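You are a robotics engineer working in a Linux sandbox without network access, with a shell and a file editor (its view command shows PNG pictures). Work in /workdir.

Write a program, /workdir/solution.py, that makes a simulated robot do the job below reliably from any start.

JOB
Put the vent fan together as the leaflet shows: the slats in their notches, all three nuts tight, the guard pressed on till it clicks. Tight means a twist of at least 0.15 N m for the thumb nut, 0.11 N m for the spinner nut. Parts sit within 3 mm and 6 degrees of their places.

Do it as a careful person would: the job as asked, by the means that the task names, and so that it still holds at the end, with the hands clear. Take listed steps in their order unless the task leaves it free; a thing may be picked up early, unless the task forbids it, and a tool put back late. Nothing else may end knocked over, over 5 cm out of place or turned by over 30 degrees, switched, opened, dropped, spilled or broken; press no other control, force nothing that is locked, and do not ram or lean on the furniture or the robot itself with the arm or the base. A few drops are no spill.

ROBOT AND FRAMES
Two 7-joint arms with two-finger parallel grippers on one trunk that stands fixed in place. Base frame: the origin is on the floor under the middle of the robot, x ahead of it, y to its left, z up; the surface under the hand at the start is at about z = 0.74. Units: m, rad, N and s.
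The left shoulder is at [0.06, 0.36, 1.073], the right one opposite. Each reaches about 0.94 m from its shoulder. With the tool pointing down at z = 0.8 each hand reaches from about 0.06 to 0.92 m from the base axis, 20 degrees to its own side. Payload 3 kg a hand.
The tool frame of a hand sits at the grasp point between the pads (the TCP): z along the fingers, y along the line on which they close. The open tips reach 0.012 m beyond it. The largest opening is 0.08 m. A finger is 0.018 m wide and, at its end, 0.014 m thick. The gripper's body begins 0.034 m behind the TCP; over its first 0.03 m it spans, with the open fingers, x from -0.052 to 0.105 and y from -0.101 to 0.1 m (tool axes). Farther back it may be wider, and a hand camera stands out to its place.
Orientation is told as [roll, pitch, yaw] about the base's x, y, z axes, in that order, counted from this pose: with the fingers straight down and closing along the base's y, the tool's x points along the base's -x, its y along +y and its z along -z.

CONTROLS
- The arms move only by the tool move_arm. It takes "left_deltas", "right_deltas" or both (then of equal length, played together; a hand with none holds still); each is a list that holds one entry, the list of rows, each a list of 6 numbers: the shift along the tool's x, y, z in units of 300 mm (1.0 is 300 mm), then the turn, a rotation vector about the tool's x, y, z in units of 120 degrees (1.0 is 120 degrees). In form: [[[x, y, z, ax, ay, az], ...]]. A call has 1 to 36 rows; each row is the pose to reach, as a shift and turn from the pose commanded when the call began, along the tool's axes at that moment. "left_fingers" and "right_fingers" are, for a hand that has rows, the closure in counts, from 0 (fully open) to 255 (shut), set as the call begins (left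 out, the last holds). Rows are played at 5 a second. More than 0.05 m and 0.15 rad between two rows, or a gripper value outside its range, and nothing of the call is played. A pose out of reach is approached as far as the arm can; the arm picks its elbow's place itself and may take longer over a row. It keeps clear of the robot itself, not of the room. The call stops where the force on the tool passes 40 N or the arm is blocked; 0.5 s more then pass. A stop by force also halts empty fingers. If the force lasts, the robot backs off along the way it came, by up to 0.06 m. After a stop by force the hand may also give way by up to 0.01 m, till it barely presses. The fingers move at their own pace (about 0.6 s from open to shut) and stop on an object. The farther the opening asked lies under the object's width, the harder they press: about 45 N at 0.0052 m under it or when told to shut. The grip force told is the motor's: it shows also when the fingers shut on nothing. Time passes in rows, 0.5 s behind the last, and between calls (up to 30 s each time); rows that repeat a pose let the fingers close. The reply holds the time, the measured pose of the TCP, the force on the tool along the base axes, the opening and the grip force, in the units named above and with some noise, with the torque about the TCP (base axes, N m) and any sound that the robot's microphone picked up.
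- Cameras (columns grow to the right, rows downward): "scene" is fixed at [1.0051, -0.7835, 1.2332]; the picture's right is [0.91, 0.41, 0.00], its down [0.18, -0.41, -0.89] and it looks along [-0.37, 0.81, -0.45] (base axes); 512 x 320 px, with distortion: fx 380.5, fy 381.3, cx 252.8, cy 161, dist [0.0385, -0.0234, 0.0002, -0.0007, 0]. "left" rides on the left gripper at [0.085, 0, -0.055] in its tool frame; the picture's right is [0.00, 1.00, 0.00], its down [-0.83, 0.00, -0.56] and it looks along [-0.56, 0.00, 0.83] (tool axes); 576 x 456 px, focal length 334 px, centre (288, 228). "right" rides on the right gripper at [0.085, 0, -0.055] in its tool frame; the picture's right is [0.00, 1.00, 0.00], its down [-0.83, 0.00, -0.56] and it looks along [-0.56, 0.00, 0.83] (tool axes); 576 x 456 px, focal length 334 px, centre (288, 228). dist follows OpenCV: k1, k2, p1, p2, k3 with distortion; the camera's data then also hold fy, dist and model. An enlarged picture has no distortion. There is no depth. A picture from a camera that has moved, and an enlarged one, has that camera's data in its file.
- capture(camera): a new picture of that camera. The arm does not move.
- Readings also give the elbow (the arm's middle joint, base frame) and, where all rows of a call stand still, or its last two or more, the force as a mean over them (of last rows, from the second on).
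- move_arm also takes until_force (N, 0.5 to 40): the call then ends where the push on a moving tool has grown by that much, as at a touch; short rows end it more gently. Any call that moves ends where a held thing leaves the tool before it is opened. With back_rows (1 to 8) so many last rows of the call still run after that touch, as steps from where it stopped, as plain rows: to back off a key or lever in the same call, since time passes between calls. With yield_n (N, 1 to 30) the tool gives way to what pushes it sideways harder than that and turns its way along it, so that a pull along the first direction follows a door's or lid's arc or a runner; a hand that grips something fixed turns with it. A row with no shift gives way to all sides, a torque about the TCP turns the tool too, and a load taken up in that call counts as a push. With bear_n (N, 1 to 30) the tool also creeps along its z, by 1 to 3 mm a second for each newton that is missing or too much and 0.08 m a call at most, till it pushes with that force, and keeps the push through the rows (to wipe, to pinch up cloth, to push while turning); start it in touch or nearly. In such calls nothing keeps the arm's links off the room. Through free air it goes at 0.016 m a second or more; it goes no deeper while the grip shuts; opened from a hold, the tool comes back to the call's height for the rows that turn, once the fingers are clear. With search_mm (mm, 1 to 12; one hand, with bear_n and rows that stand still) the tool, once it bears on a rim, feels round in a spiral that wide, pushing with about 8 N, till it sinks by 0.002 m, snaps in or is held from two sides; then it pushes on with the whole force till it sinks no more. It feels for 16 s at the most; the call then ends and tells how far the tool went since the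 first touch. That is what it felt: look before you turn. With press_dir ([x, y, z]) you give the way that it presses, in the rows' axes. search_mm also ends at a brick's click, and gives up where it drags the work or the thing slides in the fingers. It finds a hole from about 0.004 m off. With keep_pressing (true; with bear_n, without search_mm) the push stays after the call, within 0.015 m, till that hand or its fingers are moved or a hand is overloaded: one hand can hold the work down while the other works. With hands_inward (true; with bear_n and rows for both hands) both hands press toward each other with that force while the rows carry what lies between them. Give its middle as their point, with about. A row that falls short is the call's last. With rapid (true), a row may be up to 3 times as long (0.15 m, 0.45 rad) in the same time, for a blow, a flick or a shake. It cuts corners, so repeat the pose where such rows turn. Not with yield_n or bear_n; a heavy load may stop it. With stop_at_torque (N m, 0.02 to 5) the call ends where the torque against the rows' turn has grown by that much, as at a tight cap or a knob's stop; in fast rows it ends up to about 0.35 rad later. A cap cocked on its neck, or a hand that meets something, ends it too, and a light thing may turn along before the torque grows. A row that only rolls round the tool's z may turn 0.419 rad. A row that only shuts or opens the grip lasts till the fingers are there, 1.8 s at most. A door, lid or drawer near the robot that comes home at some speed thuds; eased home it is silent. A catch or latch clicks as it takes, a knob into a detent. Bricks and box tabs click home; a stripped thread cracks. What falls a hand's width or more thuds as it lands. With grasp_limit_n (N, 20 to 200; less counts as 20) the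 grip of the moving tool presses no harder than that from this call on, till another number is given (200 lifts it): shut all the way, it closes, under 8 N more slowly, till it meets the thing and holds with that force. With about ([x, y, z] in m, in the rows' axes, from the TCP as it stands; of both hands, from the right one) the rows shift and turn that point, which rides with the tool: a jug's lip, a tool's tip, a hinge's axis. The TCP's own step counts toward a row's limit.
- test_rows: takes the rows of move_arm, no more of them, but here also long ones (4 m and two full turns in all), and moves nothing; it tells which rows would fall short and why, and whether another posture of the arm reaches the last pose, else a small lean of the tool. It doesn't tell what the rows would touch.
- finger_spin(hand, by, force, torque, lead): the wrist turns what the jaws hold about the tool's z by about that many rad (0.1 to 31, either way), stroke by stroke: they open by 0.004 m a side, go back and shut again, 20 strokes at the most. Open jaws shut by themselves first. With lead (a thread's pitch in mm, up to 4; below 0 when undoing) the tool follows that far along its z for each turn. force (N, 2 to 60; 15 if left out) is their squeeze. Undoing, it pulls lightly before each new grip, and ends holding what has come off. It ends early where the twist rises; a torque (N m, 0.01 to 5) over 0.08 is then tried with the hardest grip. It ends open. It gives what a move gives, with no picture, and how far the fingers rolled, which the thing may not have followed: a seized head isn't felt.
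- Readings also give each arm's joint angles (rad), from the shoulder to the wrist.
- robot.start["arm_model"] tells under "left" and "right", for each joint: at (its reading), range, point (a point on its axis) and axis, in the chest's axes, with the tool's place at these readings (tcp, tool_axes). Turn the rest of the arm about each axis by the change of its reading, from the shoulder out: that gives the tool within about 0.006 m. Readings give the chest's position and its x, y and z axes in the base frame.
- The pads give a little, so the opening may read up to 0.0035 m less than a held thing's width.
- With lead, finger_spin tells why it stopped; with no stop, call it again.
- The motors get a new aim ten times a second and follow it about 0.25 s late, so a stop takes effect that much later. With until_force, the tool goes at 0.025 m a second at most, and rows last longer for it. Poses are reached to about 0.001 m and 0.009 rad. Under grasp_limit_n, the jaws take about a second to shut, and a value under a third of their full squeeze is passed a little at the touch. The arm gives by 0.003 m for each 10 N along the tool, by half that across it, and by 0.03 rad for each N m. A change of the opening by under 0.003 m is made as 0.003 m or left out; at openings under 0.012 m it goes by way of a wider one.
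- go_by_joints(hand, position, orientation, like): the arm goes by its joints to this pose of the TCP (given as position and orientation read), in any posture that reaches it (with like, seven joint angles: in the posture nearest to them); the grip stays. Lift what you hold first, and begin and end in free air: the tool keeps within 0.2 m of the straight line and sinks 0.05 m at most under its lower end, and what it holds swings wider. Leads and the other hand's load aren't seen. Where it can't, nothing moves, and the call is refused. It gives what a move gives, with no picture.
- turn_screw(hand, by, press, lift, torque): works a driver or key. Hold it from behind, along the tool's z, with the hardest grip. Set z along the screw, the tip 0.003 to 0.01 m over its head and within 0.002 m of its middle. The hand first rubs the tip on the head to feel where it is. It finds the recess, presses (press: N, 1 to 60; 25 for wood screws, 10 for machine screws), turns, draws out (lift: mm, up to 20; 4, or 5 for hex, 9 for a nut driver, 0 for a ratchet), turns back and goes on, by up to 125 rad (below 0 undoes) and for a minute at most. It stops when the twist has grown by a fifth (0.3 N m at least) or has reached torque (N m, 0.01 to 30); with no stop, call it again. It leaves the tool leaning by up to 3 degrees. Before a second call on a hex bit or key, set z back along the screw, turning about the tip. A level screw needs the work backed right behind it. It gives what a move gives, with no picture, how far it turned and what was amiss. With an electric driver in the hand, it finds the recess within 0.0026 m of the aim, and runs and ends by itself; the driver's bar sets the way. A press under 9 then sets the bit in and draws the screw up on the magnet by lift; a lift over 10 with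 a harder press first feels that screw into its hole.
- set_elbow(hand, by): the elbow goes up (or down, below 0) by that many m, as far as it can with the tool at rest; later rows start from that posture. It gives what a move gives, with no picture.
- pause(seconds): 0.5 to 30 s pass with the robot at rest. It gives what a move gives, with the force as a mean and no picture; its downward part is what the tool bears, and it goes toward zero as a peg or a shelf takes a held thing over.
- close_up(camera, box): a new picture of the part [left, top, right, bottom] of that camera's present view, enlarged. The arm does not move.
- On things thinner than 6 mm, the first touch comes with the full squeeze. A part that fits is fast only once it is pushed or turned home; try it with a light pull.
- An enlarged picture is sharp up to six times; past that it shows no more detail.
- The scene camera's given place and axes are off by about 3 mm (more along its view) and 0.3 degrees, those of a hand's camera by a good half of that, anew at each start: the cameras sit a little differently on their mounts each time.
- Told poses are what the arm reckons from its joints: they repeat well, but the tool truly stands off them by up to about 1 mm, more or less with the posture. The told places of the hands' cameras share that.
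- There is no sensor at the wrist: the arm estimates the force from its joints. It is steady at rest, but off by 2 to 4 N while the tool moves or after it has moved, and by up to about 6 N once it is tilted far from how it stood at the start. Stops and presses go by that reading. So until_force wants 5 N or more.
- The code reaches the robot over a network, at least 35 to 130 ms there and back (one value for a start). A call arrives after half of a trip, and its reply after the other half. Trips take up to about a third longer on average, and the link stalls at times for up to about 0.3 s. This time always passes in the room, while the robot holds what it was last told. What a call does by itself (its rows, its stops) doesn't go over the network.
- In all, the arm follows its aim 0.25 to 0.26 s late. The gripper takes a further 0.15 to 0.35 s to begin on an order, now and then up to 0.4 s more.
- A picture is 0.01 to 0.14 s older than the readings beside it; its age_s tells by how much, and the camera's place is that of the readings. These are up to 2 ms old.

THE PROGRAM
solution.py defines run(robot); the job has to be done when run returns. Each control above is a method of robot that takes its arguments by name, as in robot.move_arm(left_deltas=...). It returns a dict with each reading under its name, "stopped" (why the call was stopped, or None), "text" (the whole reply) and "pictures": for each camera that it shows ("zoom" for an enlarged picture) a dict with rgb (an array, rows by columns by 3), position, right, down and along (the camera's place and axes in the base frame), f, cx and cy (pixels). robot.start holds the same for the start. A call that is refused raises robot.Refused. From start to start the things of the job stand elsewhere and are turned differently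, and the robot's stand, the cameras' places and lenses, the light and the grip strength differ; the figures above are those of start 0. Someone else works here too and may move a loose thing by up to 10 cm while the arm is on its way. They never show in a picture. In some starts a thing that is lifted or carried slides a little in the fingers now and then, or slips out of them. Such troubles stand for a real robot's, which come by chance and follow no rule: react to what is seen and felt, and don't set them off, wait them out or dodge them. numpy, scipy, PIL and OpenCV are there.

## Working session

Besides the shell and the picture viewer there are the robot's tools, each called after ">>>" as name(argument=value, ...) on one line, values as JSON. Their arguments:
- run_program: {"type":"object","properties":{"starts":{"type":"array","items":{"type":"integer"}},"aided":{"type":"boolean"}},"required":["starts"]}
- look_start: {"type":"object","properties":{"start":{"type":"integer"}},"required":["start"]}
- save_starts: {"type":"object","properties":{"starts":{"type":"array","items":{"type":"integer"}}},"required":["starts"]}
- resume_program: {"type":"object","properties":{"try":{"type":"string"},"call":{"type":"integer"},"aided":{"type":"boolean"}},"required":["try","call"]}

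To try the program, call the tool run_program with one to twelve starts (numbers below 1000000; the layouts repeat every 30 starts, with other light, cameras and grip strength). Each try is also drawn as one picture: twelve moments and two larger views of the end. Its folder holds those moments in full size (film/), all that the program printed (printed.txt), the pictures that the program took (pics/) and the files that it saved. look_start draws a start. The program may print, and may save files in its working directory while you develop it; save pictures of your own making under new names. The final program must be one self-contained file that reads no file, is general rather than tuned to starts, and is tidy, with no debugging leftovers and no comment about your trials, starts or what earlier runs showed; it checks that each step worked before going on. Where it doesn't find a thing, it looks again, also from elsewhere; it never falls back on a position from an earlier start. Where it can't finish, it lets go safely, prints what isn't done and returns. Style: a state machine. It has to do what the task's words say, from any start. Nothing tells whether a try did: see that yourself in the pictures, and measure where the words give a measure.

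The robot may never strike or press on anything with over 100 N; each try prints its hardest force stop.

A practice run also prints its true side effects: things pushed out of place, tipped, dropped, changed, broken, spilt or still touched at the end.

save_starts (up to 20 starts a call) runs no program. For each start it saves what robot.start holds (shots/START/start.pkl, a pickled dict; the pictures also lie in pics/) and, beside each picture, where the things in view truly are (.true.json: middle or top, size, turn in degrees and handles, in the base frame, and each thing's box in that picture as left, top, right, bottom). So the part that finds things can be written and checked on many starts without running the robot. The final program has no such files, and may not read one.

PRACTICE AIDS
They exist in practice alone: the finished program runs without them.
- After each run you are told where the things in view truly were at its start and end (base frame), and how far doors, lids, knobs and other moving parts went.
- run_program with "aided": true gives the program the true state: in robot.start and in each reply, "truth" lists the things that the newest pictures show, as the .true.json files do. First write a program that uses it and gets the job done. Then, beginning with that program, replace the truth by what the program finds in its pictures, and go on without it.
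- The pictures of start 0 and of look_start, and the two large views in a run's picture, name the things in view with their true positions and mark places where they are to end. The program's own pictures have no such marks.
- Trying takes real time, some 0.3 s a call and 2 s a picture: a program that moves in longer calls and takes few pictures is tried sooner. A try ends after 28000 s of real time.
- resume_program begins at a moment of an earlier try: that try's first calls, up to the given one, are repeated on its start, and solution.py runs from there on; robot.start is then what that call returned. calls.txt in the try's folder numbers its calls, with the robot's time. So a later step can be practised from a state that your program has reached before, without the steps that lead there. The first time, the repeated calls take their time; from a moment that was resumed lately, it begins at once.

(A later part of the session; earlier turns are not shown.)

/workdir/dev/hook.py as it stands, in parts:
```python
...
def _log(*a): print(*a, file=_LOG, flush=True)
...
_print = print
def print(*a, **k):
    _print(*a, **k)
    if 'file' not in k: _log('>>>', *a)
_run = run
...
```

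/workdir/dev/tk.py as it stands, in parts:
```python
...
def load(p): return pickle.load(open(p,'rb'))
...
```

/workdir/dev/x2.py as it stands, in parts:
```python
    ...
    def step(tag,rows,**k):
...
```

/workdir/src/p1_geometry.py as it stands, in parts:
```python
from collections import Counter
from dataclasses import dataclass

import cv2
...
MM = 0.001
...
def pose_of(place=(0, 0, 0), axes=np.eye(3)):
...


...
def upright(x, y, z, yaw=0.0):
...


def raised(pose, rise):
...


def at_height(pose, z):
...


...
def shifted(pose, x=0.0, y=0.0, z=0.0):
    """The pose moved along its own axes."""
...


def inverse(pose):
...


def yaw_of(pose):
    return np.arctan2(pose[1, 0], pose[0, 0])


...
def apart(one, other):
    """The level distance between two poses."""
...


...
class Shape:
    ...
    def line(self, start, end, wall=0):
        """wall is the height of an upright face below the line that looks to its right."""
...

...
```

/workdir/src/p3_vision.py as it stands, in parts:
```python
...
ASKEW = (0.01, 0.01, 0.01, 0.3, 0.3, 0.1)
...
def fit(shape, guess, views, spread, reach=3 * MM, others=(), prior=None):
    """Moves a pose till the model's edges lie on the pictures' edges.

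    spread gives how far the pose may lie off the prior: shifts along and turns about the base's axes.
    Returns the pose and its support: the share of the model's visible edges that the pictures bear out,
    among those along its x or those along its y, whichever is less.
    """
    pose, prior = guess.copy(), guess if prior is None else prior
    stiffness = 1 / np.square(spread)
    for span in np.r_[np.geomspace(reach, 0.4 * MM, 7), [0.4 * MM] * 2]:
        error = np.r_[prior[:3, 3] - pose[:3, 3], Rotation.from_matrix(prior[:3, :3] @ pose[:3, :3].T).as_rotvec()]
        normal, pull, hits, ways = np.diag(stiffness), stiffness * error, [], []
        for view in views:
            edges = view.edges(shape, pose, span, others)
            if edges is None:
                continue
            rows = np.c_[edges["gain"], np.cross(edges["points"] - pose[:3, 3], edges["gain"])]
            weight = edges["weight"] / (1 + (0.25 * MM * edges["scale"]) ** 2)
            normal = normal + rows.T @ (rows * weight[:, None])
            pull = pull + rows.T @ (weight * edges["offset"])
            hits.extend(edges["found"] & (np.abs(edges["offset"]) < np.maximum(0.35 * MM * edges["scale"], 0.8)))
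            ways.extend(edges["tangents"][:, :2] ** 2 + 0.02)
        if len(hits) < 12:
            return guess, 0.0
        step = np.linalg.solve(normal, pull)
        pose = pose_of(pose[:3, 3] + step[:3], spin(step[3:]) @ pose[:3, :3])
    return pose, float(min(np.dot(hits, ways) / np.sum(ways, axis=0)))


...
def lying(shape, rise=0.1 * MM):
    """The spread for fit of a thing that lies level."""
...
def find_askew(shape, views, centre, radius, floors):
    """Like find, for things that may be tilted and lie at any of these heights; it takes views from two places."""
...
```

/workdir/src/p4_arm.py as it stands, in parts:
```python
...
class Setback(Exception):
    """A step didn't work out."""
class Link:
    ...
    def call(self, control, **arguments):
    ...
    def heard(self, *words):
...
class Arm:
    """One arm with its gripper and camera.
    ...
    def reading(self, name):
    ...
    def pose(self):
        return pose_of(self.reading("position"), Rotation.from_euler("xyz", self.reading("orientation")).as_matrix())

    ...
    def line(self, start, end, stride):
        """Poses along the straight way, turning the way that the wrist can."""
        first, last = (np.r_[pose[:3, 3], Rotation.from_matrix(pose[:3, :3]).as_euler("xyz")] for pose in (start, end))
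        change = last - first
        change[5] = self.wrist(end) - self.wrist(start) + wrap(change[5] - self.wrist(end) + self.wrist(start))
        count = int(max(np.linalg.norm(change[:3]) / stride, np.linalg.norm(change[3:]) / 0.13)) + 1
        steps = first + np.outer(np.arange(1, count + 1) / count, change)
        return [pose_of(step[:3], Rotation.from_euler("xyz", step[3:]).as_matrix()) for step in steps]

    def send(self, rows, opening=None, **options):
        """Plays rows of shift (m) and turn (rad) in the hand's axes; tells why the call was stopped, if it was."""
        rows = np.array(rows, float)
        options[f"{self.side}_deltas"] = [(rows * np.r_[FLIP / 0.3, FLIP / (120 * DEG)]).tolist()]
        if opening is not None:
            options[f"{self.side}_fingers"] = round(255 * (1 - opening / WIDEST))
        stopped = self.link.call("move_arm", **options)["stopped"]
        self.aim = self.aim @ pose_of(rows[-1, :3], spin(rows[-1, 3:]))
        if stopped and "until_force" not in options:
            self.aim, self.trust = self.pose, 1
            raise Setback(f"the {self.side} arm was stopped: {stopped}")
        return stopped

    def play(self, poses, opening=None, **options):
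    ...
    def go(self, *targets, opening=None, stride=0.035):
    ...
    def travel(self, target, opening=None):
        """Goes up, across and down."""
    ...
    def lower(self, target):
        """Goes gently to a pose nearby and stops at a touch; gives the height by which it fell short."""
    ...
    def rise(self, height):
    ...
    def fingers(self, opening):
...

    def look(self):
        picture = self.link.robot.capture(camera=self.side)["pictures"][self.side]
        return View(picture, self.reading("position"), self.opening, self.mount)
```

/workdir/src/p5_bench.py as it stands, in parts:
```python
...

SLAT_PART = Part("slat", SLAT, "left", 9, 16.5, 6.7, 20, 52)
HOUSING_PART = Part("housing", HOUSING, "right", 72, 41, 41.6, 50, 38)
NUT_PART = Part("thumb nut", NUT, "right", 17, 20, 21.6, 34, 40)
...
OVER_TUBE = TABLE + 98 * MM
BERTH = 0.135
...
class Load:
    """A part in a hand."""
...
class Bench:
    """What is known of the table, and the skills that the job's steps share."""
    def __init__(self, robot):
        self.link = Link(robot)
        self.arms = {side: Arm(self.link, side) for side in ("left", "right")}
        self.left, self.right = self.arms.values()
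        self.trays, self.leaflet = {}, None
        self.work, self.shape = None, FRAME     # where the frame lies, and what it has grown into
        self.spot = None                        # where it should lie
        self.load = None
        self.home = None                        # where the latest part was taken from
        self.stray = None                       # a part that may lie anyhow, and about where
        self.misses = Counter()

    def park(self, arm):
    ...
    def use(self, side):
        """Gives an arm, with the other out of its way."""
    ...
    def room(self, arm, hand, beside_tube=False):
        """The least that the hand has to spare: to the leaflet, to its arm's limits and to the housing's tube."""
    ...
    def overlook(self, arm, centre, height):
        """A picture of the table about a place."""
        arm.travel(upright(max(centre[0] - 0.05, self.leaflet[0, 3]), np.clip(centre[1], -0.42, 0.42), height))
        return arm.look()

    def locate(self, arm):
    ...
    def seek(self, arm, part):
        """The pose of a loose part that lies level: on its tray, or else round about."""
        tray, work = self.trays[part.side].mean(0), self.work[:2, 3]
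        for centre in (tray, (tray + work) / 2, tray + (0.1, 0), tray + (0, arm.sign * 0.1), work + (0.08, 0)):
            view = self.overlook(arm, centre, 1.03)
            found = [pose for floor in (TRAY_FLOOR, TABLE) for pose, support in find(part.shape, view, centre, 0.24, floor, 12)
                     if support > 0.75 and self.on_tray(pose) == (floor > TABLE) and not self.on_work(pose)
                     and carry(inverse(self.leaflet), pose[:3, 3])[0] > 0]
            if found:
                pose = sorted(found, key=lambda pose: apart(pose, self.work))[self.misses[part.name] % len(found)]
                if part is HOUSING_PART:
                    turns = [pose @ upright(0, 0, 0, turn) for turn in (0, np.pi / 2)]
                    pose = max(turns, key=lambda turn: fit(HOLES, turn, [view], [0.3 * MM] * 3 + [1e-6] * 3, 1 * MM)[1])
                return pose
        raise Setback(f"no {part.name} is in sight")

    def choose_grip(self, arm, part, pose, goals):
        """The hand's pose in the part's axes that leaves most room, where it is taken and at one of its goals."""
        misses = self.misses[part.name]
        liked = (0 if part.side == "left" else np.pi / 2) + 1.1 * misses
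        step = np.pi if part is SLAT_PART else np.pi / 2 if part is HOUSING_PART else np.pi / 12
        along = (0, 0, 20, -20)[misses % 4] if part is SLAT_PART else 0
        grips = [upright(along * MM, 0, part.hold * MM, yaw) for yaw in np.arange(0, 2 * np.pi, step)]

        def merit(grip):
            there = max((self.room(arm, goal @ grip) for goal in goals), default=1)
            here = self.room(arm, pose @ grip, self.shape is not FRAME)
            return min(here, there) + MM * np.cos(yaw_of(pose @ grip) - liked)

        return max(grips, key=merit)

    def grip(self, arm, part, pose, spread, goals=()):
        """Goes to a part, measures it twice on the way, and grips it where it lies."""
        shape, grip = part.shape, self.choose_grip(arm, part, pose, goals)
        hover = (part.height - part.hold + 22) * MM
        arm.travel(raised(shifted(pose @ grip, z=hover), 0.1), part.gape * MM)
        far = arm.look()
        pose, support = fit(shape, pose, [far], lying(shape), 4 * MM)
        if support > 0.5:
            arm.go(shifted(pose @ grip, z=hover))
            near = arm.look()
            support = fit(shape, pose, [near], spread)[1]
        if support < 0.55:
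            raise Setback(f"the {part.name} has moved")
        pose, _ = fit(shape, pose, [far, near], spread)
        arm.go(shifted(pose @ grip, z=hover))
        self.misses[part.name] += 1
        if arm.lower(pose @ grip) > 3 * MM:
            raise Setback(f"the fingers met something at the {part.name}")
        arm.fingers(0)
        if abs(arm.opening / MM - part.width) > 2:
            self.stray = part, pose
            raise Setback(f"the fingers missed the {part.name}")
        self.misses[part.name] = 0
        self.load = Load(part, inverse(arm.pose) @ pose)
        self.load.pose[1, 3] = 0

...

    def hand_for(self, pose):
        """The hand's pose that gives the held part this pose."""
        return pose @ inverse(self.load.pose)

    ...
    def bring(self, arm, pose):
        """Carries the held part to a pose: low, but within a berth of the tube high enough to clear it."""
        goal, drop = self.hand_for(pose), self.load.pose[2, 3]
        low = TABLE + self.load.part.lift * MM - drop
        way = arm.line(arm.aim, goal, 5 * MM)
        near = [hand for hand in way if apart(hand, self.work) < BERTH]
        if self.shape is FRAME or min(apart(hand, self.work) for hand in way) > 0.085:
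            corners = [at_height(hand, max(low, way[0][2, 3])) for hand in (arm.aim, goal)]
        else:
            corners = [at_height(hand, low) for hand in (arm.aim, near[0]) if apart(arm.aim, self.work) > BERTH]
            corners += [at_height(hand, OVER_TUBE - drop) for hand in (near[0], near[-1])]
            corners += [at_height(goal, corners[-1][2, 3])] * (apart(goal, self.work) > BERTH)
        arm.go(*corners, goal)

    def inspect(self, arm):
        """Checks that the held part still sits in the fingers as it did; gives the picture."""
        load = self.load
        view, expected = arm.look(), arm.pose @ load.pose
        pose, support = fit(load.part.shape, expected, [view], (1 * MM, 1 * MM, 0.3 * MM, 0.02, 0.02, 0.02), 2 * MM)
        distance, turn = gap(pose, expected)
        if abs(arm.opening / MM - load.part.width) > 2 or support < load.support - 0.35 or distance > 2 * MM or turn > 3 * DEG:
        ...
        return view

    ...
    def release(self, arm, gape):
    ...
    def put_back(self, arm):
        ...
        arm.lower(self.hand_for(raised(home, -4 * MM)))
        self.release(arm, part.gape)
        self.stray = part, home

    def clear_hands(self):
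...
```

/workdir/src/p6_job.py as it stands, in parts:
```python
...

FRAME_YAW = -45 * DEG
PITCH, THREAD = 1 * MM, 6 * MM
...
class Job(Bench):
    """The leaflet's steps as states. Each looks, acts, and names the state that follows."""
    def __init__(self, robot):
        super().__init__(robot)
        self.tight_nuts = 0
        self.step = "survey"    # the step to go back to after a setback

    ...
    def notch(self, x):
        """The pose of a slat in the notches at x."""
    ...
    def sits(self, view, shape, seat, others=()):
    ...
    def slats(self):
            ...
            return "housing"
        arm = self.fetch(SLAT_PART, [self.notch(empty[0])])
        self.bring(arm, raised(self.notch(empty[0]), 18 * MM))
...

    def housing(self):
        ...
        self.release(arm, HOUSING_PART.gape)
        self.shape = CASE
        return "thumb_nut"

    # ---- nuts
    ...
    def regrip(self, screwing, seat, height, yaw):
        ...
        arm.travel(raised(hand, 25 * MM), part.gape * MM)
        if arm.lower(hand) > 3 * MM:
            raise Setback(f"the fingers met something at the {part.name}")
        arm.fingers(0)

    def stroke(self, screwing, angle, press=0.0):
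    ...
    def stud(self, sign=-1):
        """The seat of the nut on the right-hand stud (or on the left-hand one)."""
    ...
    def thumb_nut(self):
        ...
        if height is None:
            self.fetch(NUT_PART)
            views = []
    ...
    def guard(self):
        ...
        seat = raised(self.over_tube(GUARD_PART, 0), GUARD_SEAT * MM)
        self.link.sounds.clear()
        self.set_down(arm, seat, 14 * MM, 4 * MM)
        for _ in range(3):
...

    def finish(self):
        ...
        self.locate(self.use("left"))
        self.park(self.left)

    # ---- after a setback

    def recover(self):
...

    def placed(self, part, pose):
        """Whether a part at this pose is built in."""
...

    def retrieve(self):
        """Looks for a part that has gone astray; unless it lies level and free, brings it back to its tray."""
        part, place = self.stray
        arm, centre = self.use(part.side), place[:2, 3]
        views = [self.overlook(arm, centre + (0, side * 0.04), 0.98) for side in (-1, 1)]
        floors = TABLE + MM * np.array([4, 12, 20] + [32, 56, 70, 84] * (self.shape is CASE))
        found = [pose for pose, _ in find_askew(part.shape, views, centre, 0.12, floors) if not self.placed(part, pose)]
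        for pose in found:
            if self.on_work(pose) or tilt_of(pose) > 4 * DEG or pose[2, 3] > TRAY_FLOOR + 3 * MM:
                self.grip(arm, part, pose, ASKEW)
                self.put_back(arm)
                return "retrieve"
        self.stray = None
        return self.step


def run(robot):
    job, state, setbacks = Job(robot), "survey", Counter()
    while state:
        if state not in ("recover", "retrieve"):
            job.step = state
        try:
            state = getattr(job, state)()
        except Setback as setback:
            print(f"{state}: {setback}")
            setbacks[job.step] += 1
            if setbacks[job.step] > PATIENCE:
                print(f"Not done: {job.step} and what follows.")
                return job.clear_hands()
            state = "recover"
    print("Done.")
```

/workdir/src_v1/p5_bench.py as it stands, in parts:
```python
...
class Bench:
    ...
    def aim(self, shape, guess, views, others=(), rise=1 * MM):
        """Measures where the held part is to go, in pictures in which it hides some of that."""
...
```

```bash
cd /workdir && cp -r src src_v2 && python - <<'EOF'
def sub(p,pairs):
    s=open(p).read()
    for a,b in pairs:
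        assert s.count(a)==1,(p,a,s.count(a)); s=s.replace(a,b)
    open(p,'w').write(s)
sub('src/p1_geometry.py',[
('from collections import Counter\n','from collections import Counter\nfrom contextlib import suppress\n'),
('''def yaw_of(pose):''','''def angles_of(pose):
    return Rotation.from_matrix(pose[:3, :3]).as_euler("xyz")


def posed(place, angles):
    return pose_of(place, Rotation.from_euler("xyz", angles).as_matrix())


def unrolled(pose):
    """The pose turned about its x axis till its y axis is level."""
    return posed(pose[:3, 3], angles_of(pose) * (0, 1, 1))


def yaw_of(pose):'''),
])
sub('src/p3_vision.py',[
('''bear out,
    among those along its x or those along its y, whichever is less.''','''bear out,
    as the geometric mean over those along its x and those along its y.'''),
('float(min(np.dot(hits, ways) / np.sum(ways, axis=0)))','np.sqrt(np.prod(np.dot(hits, ways) / np.sum(ways, axis=0)))'),
])
sub('src/p4_arm.py',[
('''pose_of(self.reading("position"), Rotation.from_euler("xyz", self.reading("orientation")).as_matrix())''','''posed(self.reading("position"), self.reading("orientation"))'''),
('''Rotation.from_matrix(pose[:3, :3]).as_euler("xyz")] for pose in (start, end))''','''angles_of(pose)] for pose in (start, end))'''),
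('''[pose_of(step[:3], Rotation.from_euler("xyz", step[3:]).as_matrix()) for step in steps]''','''[posed(step[:3], step[3:]) for step in steps]'''),
('''if stopped and "until_force" not in options:''','''if stopped and ("until_force" not in options or "held thing" in stopped):'''),
('''    def look(self):''','''    def unwind(self):
        """Goes back to the plain posture, in free air, if the shoulder's joints have turned against each other."""
        joints = self.reading("joint angles")
        if abs(joints[2]) > 0.8:
            with suppress(Setback):
                self.link.call("go_by_joints", hand=self.side, like=[joints[0] + joints[2], 0, 0, *joints[3:]],
                               position=self.reading("position"), orientation=self.reading("orientation"))
            self.aim, self.trust = self.pose, 1

    def look(self):'''),
])
sub('src/p5_bench.py',[
('"left", 9, 16.5, 6.7, 20, 52)','"left", 9, 15.5, 6.7, 20, 52)'),
('72, 41, 41.6, 50, 38)','72, 41, 41.6, 50, 43)'),
('''        self.stray = None   ''','''        self.fellows = []                       # where the others of its kind are
        self.stray = None   '''),
('''height))
        return arm.look()''','''height))
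        arm.unwind()
        return arm.look()'''),
('''        """The pose of a loose part that lies level: on its tray, or else round about."""''','''        """The poses of the loose parts of a kind that lie level: on their tray, or else round about."""'''),
('''            if found:
                pose = sorted(found, key=lambda pose: apart(pose, self.work))[self.misses[part.name] % len(found)]
                if part is HOUSING_PART:
                    turns = [pose @ upright(0, 0, 0, turn) for turn in (0, np.pi / 2)]
                    pose = max(turns, key=lambda turn: fit(HOLES, turn, [view], [0.3 * MM] * 3 + [1e-6] * 3, 1 * MM)[1])
                return pose
        raise''','''            if found and part is HOUSING_PART:
                turns = [found[0] @ upright(0, 0, 0, turn) for turn in (0, np.pi / 2)]
                return [max(turns, key=lambda turn: fit(HOLES, turn, [view], [0.3 * MM] * 3 + [1e-6] * 3, 1 * MM)[1])]
            if found:
                return sorted(found, key=lambda pose: apart(pose, self.work))
        self.stray = part, self.work
        raise'''),
('''def choose_grip(self, arm, part, pose, goals):''','''def choose_grip(self, arm, part, pose, goals=()):'''),
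('''            here = self.room(arm, pose @ grip, self.shape is not FRAME)
            return min(here, there) + MM * np.cos(yaw_of(pose @ grip) - liked)
''','''            here = self.room(arm, unrolled(pose @ grip), self.shape is not FRAME)
            roll, pitch, yaw = angles_of(pose @ grip)
            return min(here, there) + MM * (np.cos(yaw - liked) - 20 * abs(roll) + 5 * pitch)
'''),
('''            corners += [at_height(goal, corners[-1][2, 3])] * (apart(goal, self.work) > BERTH)
''','''            if apart(goal, self.work) > BERTH:
                corners.append(at_height(goal, OVER_TUBE - drop))
'''),
('way = arm.line(arm.aim, goal, 5 * MM)','way = [arm.aim, *arm.line(arm.aim, goal, 5 * MM)]'),
('max(low, way[0][2, 3])','max(low, arm.aim[2, 3])'),
('''        pose, support = fit(load.part.shape, expected, [view], (1 * MM, 1 * MM, 0.3 * MM, 0.02, 0.02, 0.02), 2 * MM)
        distance''','''        spread = (1 * MM, 1 * MM, 0.3 * MM, 0.02, 0.02, 0.02)
        fits = [fit(load.part.shape, raised(expected, -sag * MM), [view], spread, 2 * MM) for sag in (0, 3, 6, 9)]
        pose, support = max(fits, key=lambda pair: pair[1] + 0.12 * (pair is fits[0]))
        distance'''),
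('''        self.release(arm, part.gape)
        self.stray = part, home
''','''        self.release(arm, part.gape)
        self.stray = None
'''),
])
s=open('src/p5_bench.py').read()
a=s.index('    def grip(self'); b=s.index('    def hand_for')
s=s[:a]+'''    def approach(self, arm, part, pose, grip, spread, views=()):
        """Brings the hand over a part, and measures that twice on the way; gives its pose."""
        shape, hover = part.shape, (part.height - part.hold + 22) * MM
        arm.travel(shifted(unrolled(pose @ grip), z=hover + 0.1), part.gape * MM)
        far = arm.look()
        pose, support = fit(shape, pose, [far], lying(shape), 4 * MM)
        if support > 0.5:
            self.descend(arm, part, shifted(unrolled(pose @ grip), z=hover))
            near = arm.look()
            support = fit(shape, pose, [near], spread)[1]
        if support < 0.55:
            raise Setback(f"the {part.name} has moved")
        pose, _ = fit(shape, pose, [*views, far, near], spread)
        arm.go(shifted(unrolled(pose @ grip), z=hover))
        return pose

    def descend(self, arm, part, hand, deeper=0.0):
        """Lowers the open fingers to a pose at a part, and so much deeper if nothing is in the way."""
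        if arm.lower(raised(hand, -deeper)) > 3 * MM + deeper:
            self.misses[part.name] += 1
            raise Setback(f"the fingers met something at the {part.name}")

    def seize(self, arm, part, pose, grip, deeper=0.0):
        self.descend(arm, part, unrolled(pose @ grip), deeper)
        arm.fingers(0)
        if abs(arm.opening / MM - part.width) > 2:
            self.misses[part.name] += 1
            self.stray = part, pose
            raise Setback(f"the fingers missed the {part.name}")
        self.misses[part.name] = 0
        self.load = Load(part, pose_of((inverse(arm.pose) @ pose)[:3, 3] * (1, 0, 1), grip[:3, :3].T))

    def fetch(self, part, goals=(), built_in=()):
        """Finds a part, grips it, and notes how it sits in the fingers."""
        arm, self.fellows = self.use(part.side), list(built_in)
        loose = self.seek(arm, part)
        self.home = loose.pop(self.misses[part.name] % len(loose))
        self.fellows += loose
        grip = self.choose_grip(arm, part, self.home, goals)
        self.seize(arm, part, self.approach(arm, part, self.home, grip, lying(part.shape, 0.7 * MM)), grip)
        pose, self.load.support = fit(part.shape, arm.pose @ self.load.pose, [arm.look()], lying(part.shape, 0.02 * MM))
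        if self.load.support < 0.5:
            raise Setback(f"the {part.name} sits badly in the fingers")
        self.load.pose = inverse(arm.pose) @ pose
        return arm

'''+s[b:]
open('src/p5_bench.py','w').write(s)
sub('src/p6_job.py',[
('''arm = self.fetch(SLAT_PART, [self.notch(empty[0])])''','''arm = self.fetch(SLAT_PART, [self.notch(empty[0])], [self.notch(x) for x in NOTCHES if x not in empty])'''),
('''        self.shape = CASE
        return "thumb_nut"
''','''        view = self.overlook(arm, goal[:2, 3], 0.98)
        frame, support = fit(CASE, self.work, [view], lying(CASE, 1 * MM))
        if support < 0.6 or not self.sits(view, HOUSING, frame @ inverse(self.work) @ goal):
            self.stray = HOUSING_PART, goal
            raise Setback("the housing doesn't sit on the frame")
        self.shape = CASE
        return "thumb_nut"
'''),
('''        if arm.lower(hand) > 3 * MM:
            raise Setback(f"the fingers met something at the {part.name}")
        arm.fingers(0)
''','''        self.descend(arm, part, hand)
        arm.fingers(0)
'''),
('self.fetch(NUT_PART)','self.fetch(NUT_PART, built_in=[self.stud(1)])'),
])
s=open('src/p6_job.py').read()
a=s.index('    def placed(self')
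s=s[:a]+'''    def retrieve(self):
        """Looks for a part that has gone astray, and brings it back to its tray."""
        part, place = self.stray
        arm, tray, work = self.use(part.side), self.trays[part.side].mean(0), self.work[:2, 3]
        floors = TABLE + MM * np.array([2, 14, 26, 40] + [56, 70, 84] * (self.shape is CASE))
        for centre in (place[:2, 3], (tray + work) / 2, tray, work):
            views = [self.overlook(arm, centre + (0, side * 0.04), 0.98) for side in (-1, 1)]
            for pose, _ in find_askew(part.shape, views, centre, 0.12, floors):
                if all(apart(pose, fellow) > 6 * MM for fellow in self.fellows):
                    self.stray = part, pose
                    grip = self.choose_grip(arm, part, pose)
                    self.seize(arm, part, self.approach(arm, part, pose, grip, ASKEW, views), grip, 3 * MM)
                    arm.rise(20 * MM)
                    return "recover"
        self.stray = None
        return self.step

    def give_up(self):
        print("Not done:", ", ".join(STEPS[STEPS.index(self.step):]))
        for wind_up in (self.recover, self.clear_hands):
            with suppress(Setback):
                wind_up()


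def run(robot):
    job, state, setbacks = Job(robot), STEPS[0], Counter()
    while state:
        if state in STEPS:
            job.step = state
        try:
            state = getattr(job, state)()
        except Setback as setback:
            print(f"{state}: {setback}")
            setbacks[job.step] += 1
            state = "recover" if setbacks[job.step] <= PATIENCE else "give_up"
'''
s=s.replace('''FRAME_YAW = -45''','''STEPS = ("survey", "slats", "housing", "thumb_nut", "wheel", "spinner", "guard", "finish")
FRAME_YAW = -45''').replace('''        self.park(self.left)

''','''        self.park(self.left)
        print("Not done: a thread has cracked." if self.cracked else "Done.")

''').replace('''        self.link.sounds.clear()
''','''        self.cracked |= self.link.heard("crack")
        self.link.sounds.clear()
''').replace('''        self.tight_nuts = 0
''','''        self.tight_nuts, self.cracked = 0, False
''')
open('src/p6_job.py','w').write(s)
EOF
cat > dev/drop.py <<'EOF'


# ---- drop injection
PATIENCE = 25
_DROP = {'rng': None, 'armed': False, 'now': False, 'p': 0.55, 'kinds': None}
_fetch, _bring, _follow = Bench.fetch, Bench.bring, Arm.follow
def _f(self, part, *a, **k):
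    if _DROP['rng'] is None: _DROP['rng'] = np.random.default_rng(int(self.link.robot.start['pictures']['scene']['rgb'].sum()))
    r = _fetch(self, part, *a, **k); _DROP['armed'] = _DROP['rng'].random() < _DROP['p'] and (not _DROP['kinds'] or part.name in _DROP['kinds']); _DROP['part'] = part.name; return r
def _b(self, arm, pose):
    _DROP['now'], _DROP['armed'] = _DROP['armed'], False
    return _bring(self, arm, pose)
def _fo(self, poses, opening=None):
    if not _DROP['now']: return _follow(self, poses, opening)
    _DROP['now'] = False
    k = int(_DROP['rng'].integers(1, len(poses)))
    _follow(self, poses[:k]); self.play(poses[k:k + 3], self.opening + 0.01); self.fingers(0)
    _log('DROPPED', _DROP['part'], k, len(poses))
    raise Setback('drop')
Bench.fetch, Bench.bring, Arm.follow = _f, _b, _fo
EOF
python - <<'EOF'
s=open('/workdir/dev/hook.py').read()
s=s.replace('''    _print(*a, **k)
    if 'file' not in k: _log('>>>', *a)''','''    if 'file' in k or str(a[0]).startswith(('Done', 'Not done')): _print(*a, **k)
    if 'file' not in k: _log('>>>', *a)''')
open('/workdir/dev/hook.py','w').write(s)
EOF
./build.sh dev && python -m pyflakes solution.py 2>/dev/null | head
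```

```text
1441 solution.py
```

>>> run_program(starts=[2,4,7,8], aided=true)

```text
start 2: the program ran to its end; ended at 1052 s after 741 calls; force stops 0; side effects: none; picture: runs/028_start2/film.png
truly, at the start (base frame, m): louvre frame middle [0.61, 0.02, 0.755], turned 90.0 degrees; louvre slat middle [0.657, 0.194, 0.749], turned 175.0 degrees; louvre slat middle [0.661, 0.249, 0.749], turned 175.0 degrees; louvre slat middle [0.666, 0.304, 0.749], turned 175.0 degrees; louvre slat middle [0.67, 0.359, 0.749], turned 175.0 degrees; motor housing middle [0.542, -0.245, 0.78], turned 90.0 degrees; fan wheel middle [0.522, 0.357, 0.755], turned 85.0 degrees; thumb nut middle [0.675, -0.32, 0.752], turned 90.0 degrees; thumb nut middle [0.675, -0.25, 0.752], turned 90.0 degrees; spinner nut middle [0.675, -0.175, 0.753], turned 90.0 degrees; finger guard middle [0.511, 0.229, 0.765], turned 85.0 degrees; slat tray middle [0.596, 0.282, 0.747], turned 85.0 degrees; fan housing tray middle [0.59, -0.245, 0.747], turned 90.0 degrees; fan leaflet middle [0.309, -0.007, 0.873], turned 90.0 degrees
truly, at the end (base frame, m): louvre frame middle [0.541, 0.006, 0.755], turned -158.0 degrees; louvre slat middle [0.526, 0.045, 0.751], turned -158.0 degrees; louvre slat middle [0.535, 0.018, 0.751], turned -158.0 degrees; louvre slat middle [0.546, -0.007, 0.751], turned -158.0 degrees; louvre slat middle [0.556, -0.034, 0.751], turned -158.0 degrees; motor housing middle [0.542, 0.007, 0.792], turned -158.0 degrees; fan wheel middle [0.541, 0.007, 0.807], turned 63.0 degrees; thumb nut middle [0.504, -0.079, 0.768], turned 81.0 degrees; thumb nut middle [0.578, 0.092, 0.768], turned -102.0 degrees; spinner nut middle [0.542, 0.007,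 0.827], turned 148.0 degrees; finger guard middle [0.542, 0.007, 0.835], turned 85.0 degrees; slat tray middle [0.596, 0.282, 0.747], turned 85.0 degrees; fan housing tray middle [0.59, -0.245, 0.747], turned 90.0 degrees
Done.

start 4: the program ran to its end; ended at 1015 s after 720 calls; force stops 0; side effects: none; picture: runs/028_start4/film.png
truly, at the start (base frame, m): louvre frame middle [0.592, -0.058, 0.755], turned 102.0 degrees; louvre slat middle [0.662, 0.115, 0.749], turned 178.0 degrees; louvre slat middle [0.664, 0.17, 0.749], turned 178.0 degrees; louvre slat middle [0.666, 0.225, 0.749], turned 178.0 degrees; louvre slat middle [0.668, 0.28, 0.749], turned 178.0 degrees; motor housing middle [0.532, -0.378, 0.78], turned 92.0 degrees; fan wheel middle [0.519, 0.271, 0.755], turned 88.0 degrees; thumb nut middle [0.668, -0.447, 0.752], turned 92.0 degrees; thumb nut middle [0.665, -0.378, 0.752], turned 92.0 degrees; spinner nut middle [0.662, -0.303, 0.753], turned 92.0 degrees; finger guard middle [0.515, 0.143, 0.765], turned 88.0 degrees; fan housing tray middle [0.58, -0.376, 0.747], turned 92.0 degrees; fan leaflet middle [0.318, -0.09, 0.873], turned 91.0 degrees; slat tray middle [0.597, 0.2, 0.747], turned 88.0 degrees
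truly, at the end (base frame, m): louvre frame middle [0.55, -0.089, 0.755], turned -142.0 degrees; louvre slat middle [0.524, -0.057, 0.751], turned -142.0 degrees; louvre slat middle [0.542, -0.079, 0.751], turned -142.0 degrees; louvre slat middle [0.559, -0.101, 0.751], turned -142.0 degrees; louvre slat middle [0.576, -0.123, 0.751], turned -142.0 degrees; motor housing middle [0.551, -0.088, 0.792], turned -142.0 degrees; fan wheel middle [0.551, -0.088, 0.807], turned 82.0 degrees; thumb nut middle [0.539, -0.181, 0.768], turned 94.0 degrees; thumb nut middle [0.562, 0.004, 0.768], turned -86.0 degrees; spinner nut middle [0.551, -0.088, 0.827], turned 166.0 degrees; finger guard middle [0.551, -0.088, 0.835], turned 88.0 degrees; fan housing tray middle [0.58, -0.376, 0.747], turned 92.0 degrees; slat tray middle [0.597, 0.2, 0.747], turned 88.0 degrees; fan leaflet middle [0.318, -0.09, 0.873], turned 91.0 degrees
Done.

start 7: the program ran to its end; ended at 1067 s after 757 calls; force stops 1, the hardest at 85 N; side effects: none; picture: runs/028_start7/film.png
truly, at the start (base frame, m): louvre frame middle [0.596, -0.011, 0.755], turned 93.0 degrees; louvre slat middle [0.674, 0.172, 0.749], turned -174.0 degrees; louvre slat middle [0.668, 0.226, 0.749], turned -174.0 degrees; louvre slat middle [0.661, 0.281, 0.749], turned -174.0 degrees; louvre slat middle [0.655, 0.336, 0.749], turned -174.0 degrees; motor housing middle [0.536, -0.306, 0.78], turned 87.0 degrees; fan wheel middle [0.51, 0.305, 0.755], turned 96.0 degrees; thumb nut middle [0.665, -0.388, 0.752], turned 87.0 degrees; thumb nut middle [0.668, -0.318, 0.752], turned 87.0 degrees; spinner nut middle [0.672, -0.243, 0.753], turned 87.0 degrees; finger guard middle [0.524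, 0.178, 0.765], turned 96.0 degrees; fan leaflet middle [0.309, -0.045, 0.873], turned 90.0 degrees; fan housing tray middle [0.584, -0.309, 0.747], turned 87.0 degrees; slat tray middle [0.597, 0.246, 0.747], turned 96.0 degrees
truly, at the end (base frame, m): louvre frame middle [0.541, -0.04, 0.755], turned -143.0 degrees; louvre slat middle [0.516, -0.007, 0.751], turned -144.0 degrees; louvre slat middle [0.533, -0.03, 0.751], turned -143.0 degrees; louvre slat middle [0.567, -0.074, 0.751], turned -144.0 degrees; motor housing middle [0.542, -0.039, 0.792], turned 37.0 degrees; fan wheel middle [0.542, -0.039, 0.807], turned 90.0 degrees; thumb nut middle [0.528, -0.132, 0.768], turned 92.0 degrees; thumb nut middle [0.555, 0.053, 0.768], turned -112.0 degrees; spinner nut middle [0.542, -0.039, 0.827], turned 155.0 degrees; finger guard middle [0.542, -0.039, 0.835], turned 97.0 degrees; fan housing tray middle [0.584, -0.311, 0.747], turned 87.0 degrees; slat tray middle [0.597, 0.246, 0.747], turned 96.0 degrees; fan leaflet middle [0.309, -0.045, 0.873], turned 90.0 degrees
Done.

start 8: the program ran to its end; ended at 1067 s after 778 calls; force stops 0; side effects: none; picture: runs/028_start8/film.png
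truly, at the start (base frame, m): louvre frame middle [0.643, -0.039, 0.755], turned -9.0 degrees; louvre slat middle [0.762, 0.164, 0.749], turned 178.0 degrees; louvre slat middle [0.764, 0.219, 0.749], turned 178.0 degrees; louvre slat middle [0.766, 0.274, 0.749], turned 178.0 degrees; louvre slat middle [0.768, 0.329, 0.749], turned 178.0 degrees; motor housing middle [0.642, -0.295, 0.78], turned 90.0 degrees; fan wheel middle [0.62, 0.321, 0.755], turned 88.0 degrees; thumb nut middle [0.775, -0.37, 0.752], turned 90.0 degrees; thumb nut middle [0.775, -0.3, 0.752], turned 90.0 degrees; spinner nut middle [0.775, -0.225, 0.753], turned 90.0 degrees; finger guard middle [0.615, 0.193, 0.765], turned 88.0 degrees; fan housing tray middle [0.69, -0.295, 0.747], turned 90.0 degrees; fan leaflet middle [0.418, -0.046, 0.873], turned 89.0 degrees; slat tray middle [0.697, 0.249, 0.747], turned 88.0 degrees
truly, at the end (base frame, m): louvre frame middle [0.655, -0.032, 0.755], turned -156.0 degrees; louvre slat middle [0.638, 0.005, 0.751], turned -155.0 degrees; louvre slat middle [0.649, -0.02, 0.751], turned -155.0 degrees; louvre slat middle [0.661, -0.046, 0.751], turned -156.0 degrees; louvre slat middle [0.672, -0.072, 0.751], turned -155.0 degrees; motor housing middle [0.656, -0.032, 0.792], turned -156.0 degrees; fan wheel middle [0.656, -0.031, 0.807], turned 69.0 degrees; thumb nut middle [0.623, -0.12, 0.768], turned 77.0 degrees; thumb nut middle [0.688, 0.055, 0.768], turned -109.0 degrees; spinner nut middle [0.656, -0.032, 0.827], turned 151.0 degrees; finger guard middle [0.656, -0.032, 0.835], turned 88.0 degrees; fan housing tray middle [0.69, -0.295, 0.747], turned 90.0 degrees; slat tray middle [0.697, 0.25, 0.747], turned 88.0 degrees; fan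 leaflet middle [0.418, -0.046, 0.873], turned 89.0 degrees
Done.
```

```bash
cd /workdir; for s in 2 4 7 8; do echo "--- $s"; grep -E "^>>>|twist|heard|go_by" runs/028_start$s/log.txt | sed -E 's/.*(heard[^]]*).*/\1/; s/.*go_by.*/unwind/' | awk '/twist/{printf "%s:%s ",$2,$3; next}{print}' | sed -E 's/(60:-?0\.[01][0-9] ){4,}/60:free.. /g; s/(8:-?0\.0[0-4] ){2,}/8:free.. /g' | cut -c1-700; echo; done; grep -B8 -A6 "force on the tool passed\|40 N" runs/028_start7/log.txt | sed -E 's/ j=\[[^]]*\] w=[0-9]+//' | cut -c1-330 | head -40
```

```text
--- 2
>>> housing: the right arm was stopped: stopped in row 4 (right hand): the held thing left the tool; the commanded pose is now the measured one
60:free.. 60:0.26 60:free.. 8:-0.02 8:-0.07 8:free.. 8:-0.09 8:0.05 8:0.19 8:0.24 unwind
60:free.. 8:free.. 8:0.12 8:0.26 8:0.24 180:-0.11 180:0.01 180:-0.01 180:-0.02 180:0.00 180:0.07 180:-0.01 180:-0.02 180:0.01 180:-0.01 180:-0.01 120:0.21 8:free.. 8:0.10 8:0.19 8:0.14 8:0.23 8:0.24 heard: snap'
>>> Done.

--- 4
60:free.. 8:free.. 8:0.16 8:0.13 8:0.20 8:0.18 unwind
60:free.. 8:free.. 8:0.07 8:0.18 8:0.04 8:0.20 8:0.40 180:0.05 180:0.00 180:-0.03 180:-0.02 180:-0.03 180:-0.01 180:-0.01 180:0.02 180:0.01 180:-0.02 180:-0.15 120:-0.01 8:free.. 8:0.07 8:0.14 8:0.11 8:0.13 8:0.18 8:0.19 heard: snap'
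>>> Done.

--- 7
>>> housing: the right arm was stopped: stopped in row 5 (right hand): the held thing left the tool; the commanded pose is now the measured one
>>> recover: the right arm was stopped: stopped in row 6 (right hand): the force on the tool passed its limit at 85 N (the readings are from after the stop); the commanded pose is now the measured one
60:free.. 8:free.. 8:0.11 8:0.09 8:0.18 8:0.10 8:0.11 8:0.17 60:0.22 8:0.40 60:free.. 8:free.. 8:0.09 8:0.19 8:0.28 unwind
180:0.04 180:-0.02 180:0.01 180:0.00 180:0.01 180:-0.04 180:0.02 180:-0.04 180:0.02 180:0.00 180:-0.06 120:0.01 8:free.. 8:0.08 8:0.12 8:0.15 8:0.30 heard: snap'
>>> Done.

--- 8
>>> slats: the left arm was stopped: stopped in row 19 (left hand): the held thing left the tool; the commanded pose is now the measured one
60:free.. 8:0.05 8:free.. 8:-0.07 8:-0.01 8:0.16 8:0.13 8:0.14 8:0.13 8:0.18 8:0.16 8:0.24 60:0.28 60:free.. 8:free.. 8:-0.07 8:0.04 8:0.11 8:0.10 8:0.14 8:0.12 8:0.07 8:0.21 8:0.21 180:-0.01 180:0.01 180:0.04 180:-0.03 180:-0.10 180:-0.04 180:-0.02 180:-0.01 180:-0.02 180:-0.02 180:0.04 120:0.02 8:free.. 8:0.08 8:0.19 8:0.18 heard: snap'
>>> Done.

#120 move_a R t=196.6 n=14 {'until_force': 7} p=[535.6, -306.9, 785.9] o=[0.0, 0.1, 87.2] F=[0.2, -0.1, 1.0] Tz=0.17 op=49.9 g=0.2 
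#121 move_a R t=198.2 n=1 {'right_fingers': 255} p=[535.6, -306.9, 786.0] o=[-0.1, 0.1, 87.3] F=[-0.2, -0.6, 4.9] Tz=0.1 op=41.5 g=36.5 
#122 PIC 40 {'camera': 'right'}
   fit HOUSING v=[40] 535.7 -306.2 744.5 0.1 0.1 177.4 q=0.82 moved=[-0.   0.3  0. ]
#123 move_a R t=199.7 n=12  p=[535.9, -226.8, 823.9] o=[0.2, 0.0, 74.8] F=[-0.5, 1.3, 1.4] Tz=0.14 op=31.4 g=0.0 ['stopped in row 5 (right hand): the held thing left the tool; the commanded pose is now the measured one']
      TRUTH motor housing [0.535, -0.305, 0.78] 87.0 0 [0.744, 0.816]
>>> housing: the right arm was stopped: stopped in row 5 (right hand): the held thing left the tool; the commanded pose is now the measured one
== recover
#124 move_a R t=201.4 n=6  p=[536.5, -307.1, 818.4] o=[0.0, -0.2, 87.3] F=[-0.6, -0.7, 1.1] Tz=0.2 op=0.0 g=26.4 ['stopped in row 6 (right hand): the force on the tool passed its limit at 85 N (the readings are from after the stop); the commanded pose is now the measured one']
      TRUTH motor housing [0.535, -0.319, 0.78] 87.0 0 [0.744, 0.816]
      TRUTH thumb nut [0.665, -0.389, 0.752] 87.0 0 [0.744, 0.761]
      TRUTH thumb nut [0.668, -0.319, 0.752] 87.0 0 [0.744, 0.761]
      TRUTH spinner nut [0.672, -0.244, 0.753] 87.0 0 [0.744, 0.762]
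      TRUTH fan housing tray [0.584, -0.311, 0.747] 87.0 0 [0.74, 0.754]
>>> recover: the right arm was stopped: stopped in row 6 (right hand): the force on the tool passed its limit at 85 N (the readings are from after the stop); the commanded pose is now the measured one
== recover
#125 move_a R t=202.6 n=1 {'right_fingers': 223} p=[536.5, -307.2, 818.5] o=[0.0, -0.2, 87.3] F=[-0.7, -0.7, 1.1] Tz=0.18 op=10.1 g=0.1 
#126 move_a R t=204.1 n=5  p=[536.5, -306.8, 890.8] o=[0.0, -0.2, 87.3] F=[-1.3, 0.5, -1.2] Tz=0.05 op=10.1 g=0.1 
== retrieve
#127 move_a R t=207.3 n=13  p=[486.3, -346.2, 980.0] o=[-0.3, -0.3, -0.3] F=[2.2, -0.3, 0.4] Tz=0.11 op=10.1 g=0.0 
#128 PIC 41 {'camera': 'right'}
```

View /workdir/runs/028_start7/film.png

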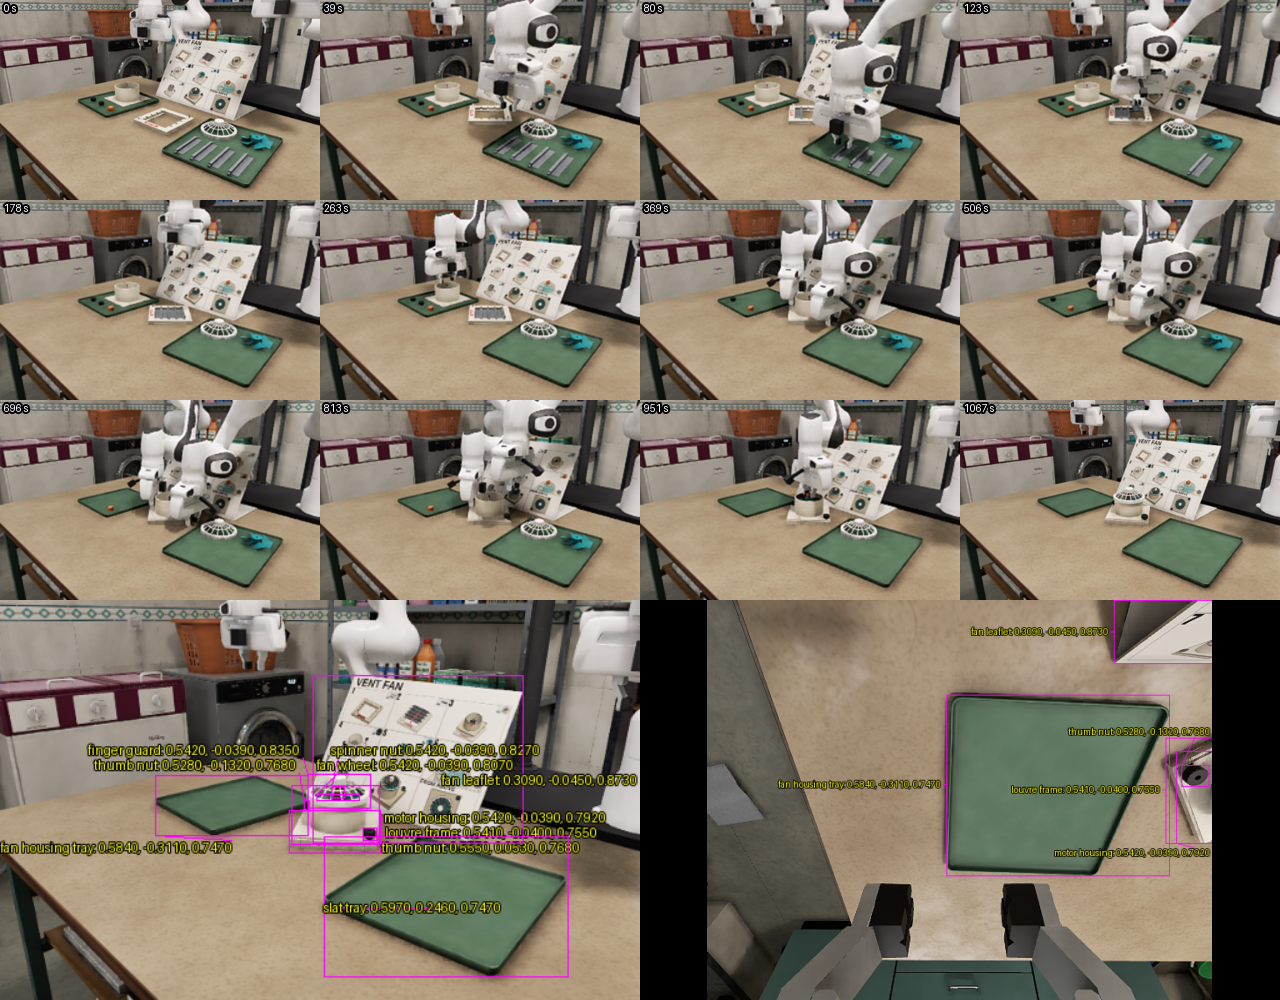

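```bash
cd /workdir && for s in 2 8; do echo "--- $s"; awk '/== spinner/{c=1} /== guard/{c=0} c' runs/028_start$s/log.txt | grep -E "twist|TRUTH (louvre frame|spinner|fan wheel)" | awk '/twist/{printf "\n%s:%s ",$2,$3; next}{ if($2=="louvre") printf "F%s ",$7; else if ($2=="fan") printf "W%s ",$7; else printf "S%s/%s ",$7,$9}' | tail -24 | tr '\n' '|'; echo; done; for s in 2 8; do echo "--- $s"; grep -A32 "^>>> .*held thing" runs/028_start$s/log.txt | grep -E "TRUTH|askew|fit|==|>>>" | cut -c1-200; done
```

```text
--- 2
180:-0.11 F-139.0 W82.0 S170.0/[0.823, W82.0 |180:0.01 F-141.0 W81.0 S-10.0/[0.823, F-141.0 |180:-0.01 F-142.0 W80.0 S169.0/[0.822, S169.0/[0.822, |180:-0.02 F-143.0 W78.0 S-11.0/[0.822, |180:0.00 F-145.0 W77.0 S169.0/[0.821, F-145.0 W77.0 |180:0.07 F-147.0 W75.0 S-11.0/[0.821, |180:-0.01 F-149.0 W73.0 S169.0/[0.82, |180:-0.02 F-150.0 W71.0 S-11.0/[0.82, |180:0.01 F-152.0 W70.0 S169.0/[0.819, S169.0/[0.819, |180:-0.01 F-154.0 W68.0 S-12.0/[0.819, |180:-0.01 F-154.0 W67.0 S-132.0/[0.818, F-154.0 W67.0 S-132.0/[0.818, |120:0.21 S-140.0/[0.818, |8:0.00 S-148.0/[0.818, S-149.0/[0.818, |8:0.02 S-156.0/[0.818, S-155.0/[0.818, |8:-0.02 S-163.0/[0.818, |8:0.00 S-171.0/[0.818, |8:0.03 S-179.0/[0.818, S-180.0/[0.818, F-154.0 W67.0 |8:0.02 F-155.0 S173.0/[0.818, |8:0.04 S166.0/[0.818, |8:0.10 F-155.0 W66.0 S158.0/[0.818, W66.0 S158.0/[0.818, |8:0.19 F-156.0 S151.0/[0.818, |8:0.14 F-158.0 W63.0 S148.0/[0.818, F-158.0 W63.0 S148.0/[0.818, |8:0.23 |8:0.24 
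--- 8
S90.0/[0.744, S170.0/[0.839, S170.0/[0.833, S170.0/[0.824, F-137.0 W87.0 S-10.0/[0.824, F-137.0 |180:-0.01 F-138.0 W87.0 S169.0/[0.823, |180:0.01 F-140.0 W85.0 S-10.0/[0.823, F-140.0 W85.0 S-10.0/[0.823, |180:0.04 F-141.0 W83.0 S170.0/[0.822, F-142.0 S170.0/[0.822, |180:-0.03 F-143.0 W81.0 S-11.0/[0.822, F-143.0 |180:-0.10 F-145.0 W80.0 S170.0/[0.821, |180:-0.04 F-147.0 W78.0 S-11.0/[0.821, F-147.0 W78.0 S-11.0/[0.821, |180:-0.02 F-148.0 W77.0 S169.0/[0.82, W77.0 S169.0/[0.82, |180:-0.01 F-150.0 W75.0 S-11.0/[0.82, |180:-0.02 F-151.0 W74.0 S169.0/[0.819, F-151.0 |180:-0.02 F-152.0 W72.0 S-11.0/[0.819, F-152.0 |180:0.04 F-154.0 W71.0 S-131.0/[0.818, F-154.0 W71.0 S-131.0/[0.818, |120:0.02 S-140.0/[0.818, |8:0.02 S-148.0/[0.818, W71.0 S-147.0/[0.818, |8:0.01 S-155.0/[0.818, S-155.0/[0.818, |8:0.00 S-162.0/[0.818, S-163.0/[0.818, |8:0.02 S-171.0/[0.818, |8:0.00 S-179.0/[0.818, S-179.0/[0.818, |8:0.00 S173.0/[0.818, |8:0.04 S166.0/[0.818, S166.0/[0.818, |8:0.08 S158.0/[0.818, |8:0.19 F-156.0 W69.0 S151.0/[0.818, F-156.0 W69.0 S151.0/[0.818, |8:0.18 
--- 2
>>> housing: the right arm was stopped: stopped in row 4 (right hand): the held thing left the tool; the commanded pose is now the measured one
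== recover
== retrieve
   askew HOUSING v=[41, 42] [533.5 -245.6 743.1 0.5 0.1 90.0 q=0.97]
   fit HOUSING v=[43] 534.0 -246.2 743.3 0.5 0.1 90.1 q=0.78 moved=[ 0.5 -0.5  0.3]
   fit HOUSING v=[44] 534.2 -245.7 743.8 0.2 0.6 90.0 q=0.92 moved=[0.2 0.5 0.5]
   fit HOUSING v=[41, 42, 43, 44] 533.8 -245.7 743.3 0.4 0.2 90.0 q=0.77 moved=[-0.2  0.5 -0.1]
      TRUTH motor housing [0.535, -0.245, 0.8] 90.0 0 [0.764, 0.836]
== recover
      TRUTH motor housing [0.541, -0.245, 0.801] 0.0 0 [0.764, 0.837]
      TRUTH motor housing [0.542, -0.246, 0.78] 0.0 0 [0.744, 0.816]
      TRUTH motor housing [0.542, -0.245, 0.78] 0.0 0 [0.744, 0.816]
      TRUTH motor housing [0.541, -0.246, 0.78] 0.0 0 [0.744, 0.816]
== housing
--- 8
>>> slats: the left arm was stopped: stopped in row 19 (left hand): the held thing left the tool; the commanded pose is now the measured one
== recover
== retrieve
   askew SLAT v=[26, 27] [653.9 26.0 753.2 5.6 11.2 -115.4 q=0.98] [656.5 -33.3 746.4 2.0 0.1 -135.0 q=0.91] [674.3 -53.1 747.5 1.7 -1.2 -135.7 q=0.82] [688.2 -67.2 752.4 -0.9 1.5 44.1 q=0.81] [634.9 
   fit SLAT v=[28] 652.8 26.2 753.3 5.6 11.2 -115.4 q=0.95 moved=[-1.1  0.2  0. ]
   fit SLAT v=[29] 652.4 27.2 758.8 -2.1 13.8 -115.2 q=0.80 moved=[-0.4  1.   5.5]
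   fit SLAT v=[26, 27, 28, 29] 652.7 26.2 755.2 4.4 11.9 -115.1 q=0.88 moved=[-0.  0.  2.]
      TRUTH louvre frame [0.652, -0.03, 0.755] 45.0 0 [0.74, 0.77]
      TRUTH louvre slat [0.681, -0.059, 0.751] 45.0 0 [0.746, 0.755]
      TRUTH louvre slat [0.662, -0.039, 0.751] 45.0 0 [0.746, 0.755]
      TRUTH louvre slat [0.661, 0.022, 0.758] 65.0 12 [0.74, 0.776]
      TRUTH louvre frame [0.658, -0.033, 0.755] 45.0 0 [0.74, 0.77]
      TRUTH louvre slat [0.687, -0.062, 0.751] 45.0 0 [0.746, 0.755]
      TRUTH louvre slat [0.668, -0.042, 0.751] 45.0 0 [0.746, 0.755]
      TRUTH louvre slat [0.66, 0.021, 0.758] 65.0 13 [0.739, 0.776]
      TRUTH louvre slat [0.659, 0.022, 0.774] 65.0 12 [0.756, 0.792]
== recover
      TRUTH louvre slat [0.769, 0.274, 0.766] 178.0 5 [0.759, 0.772]
```

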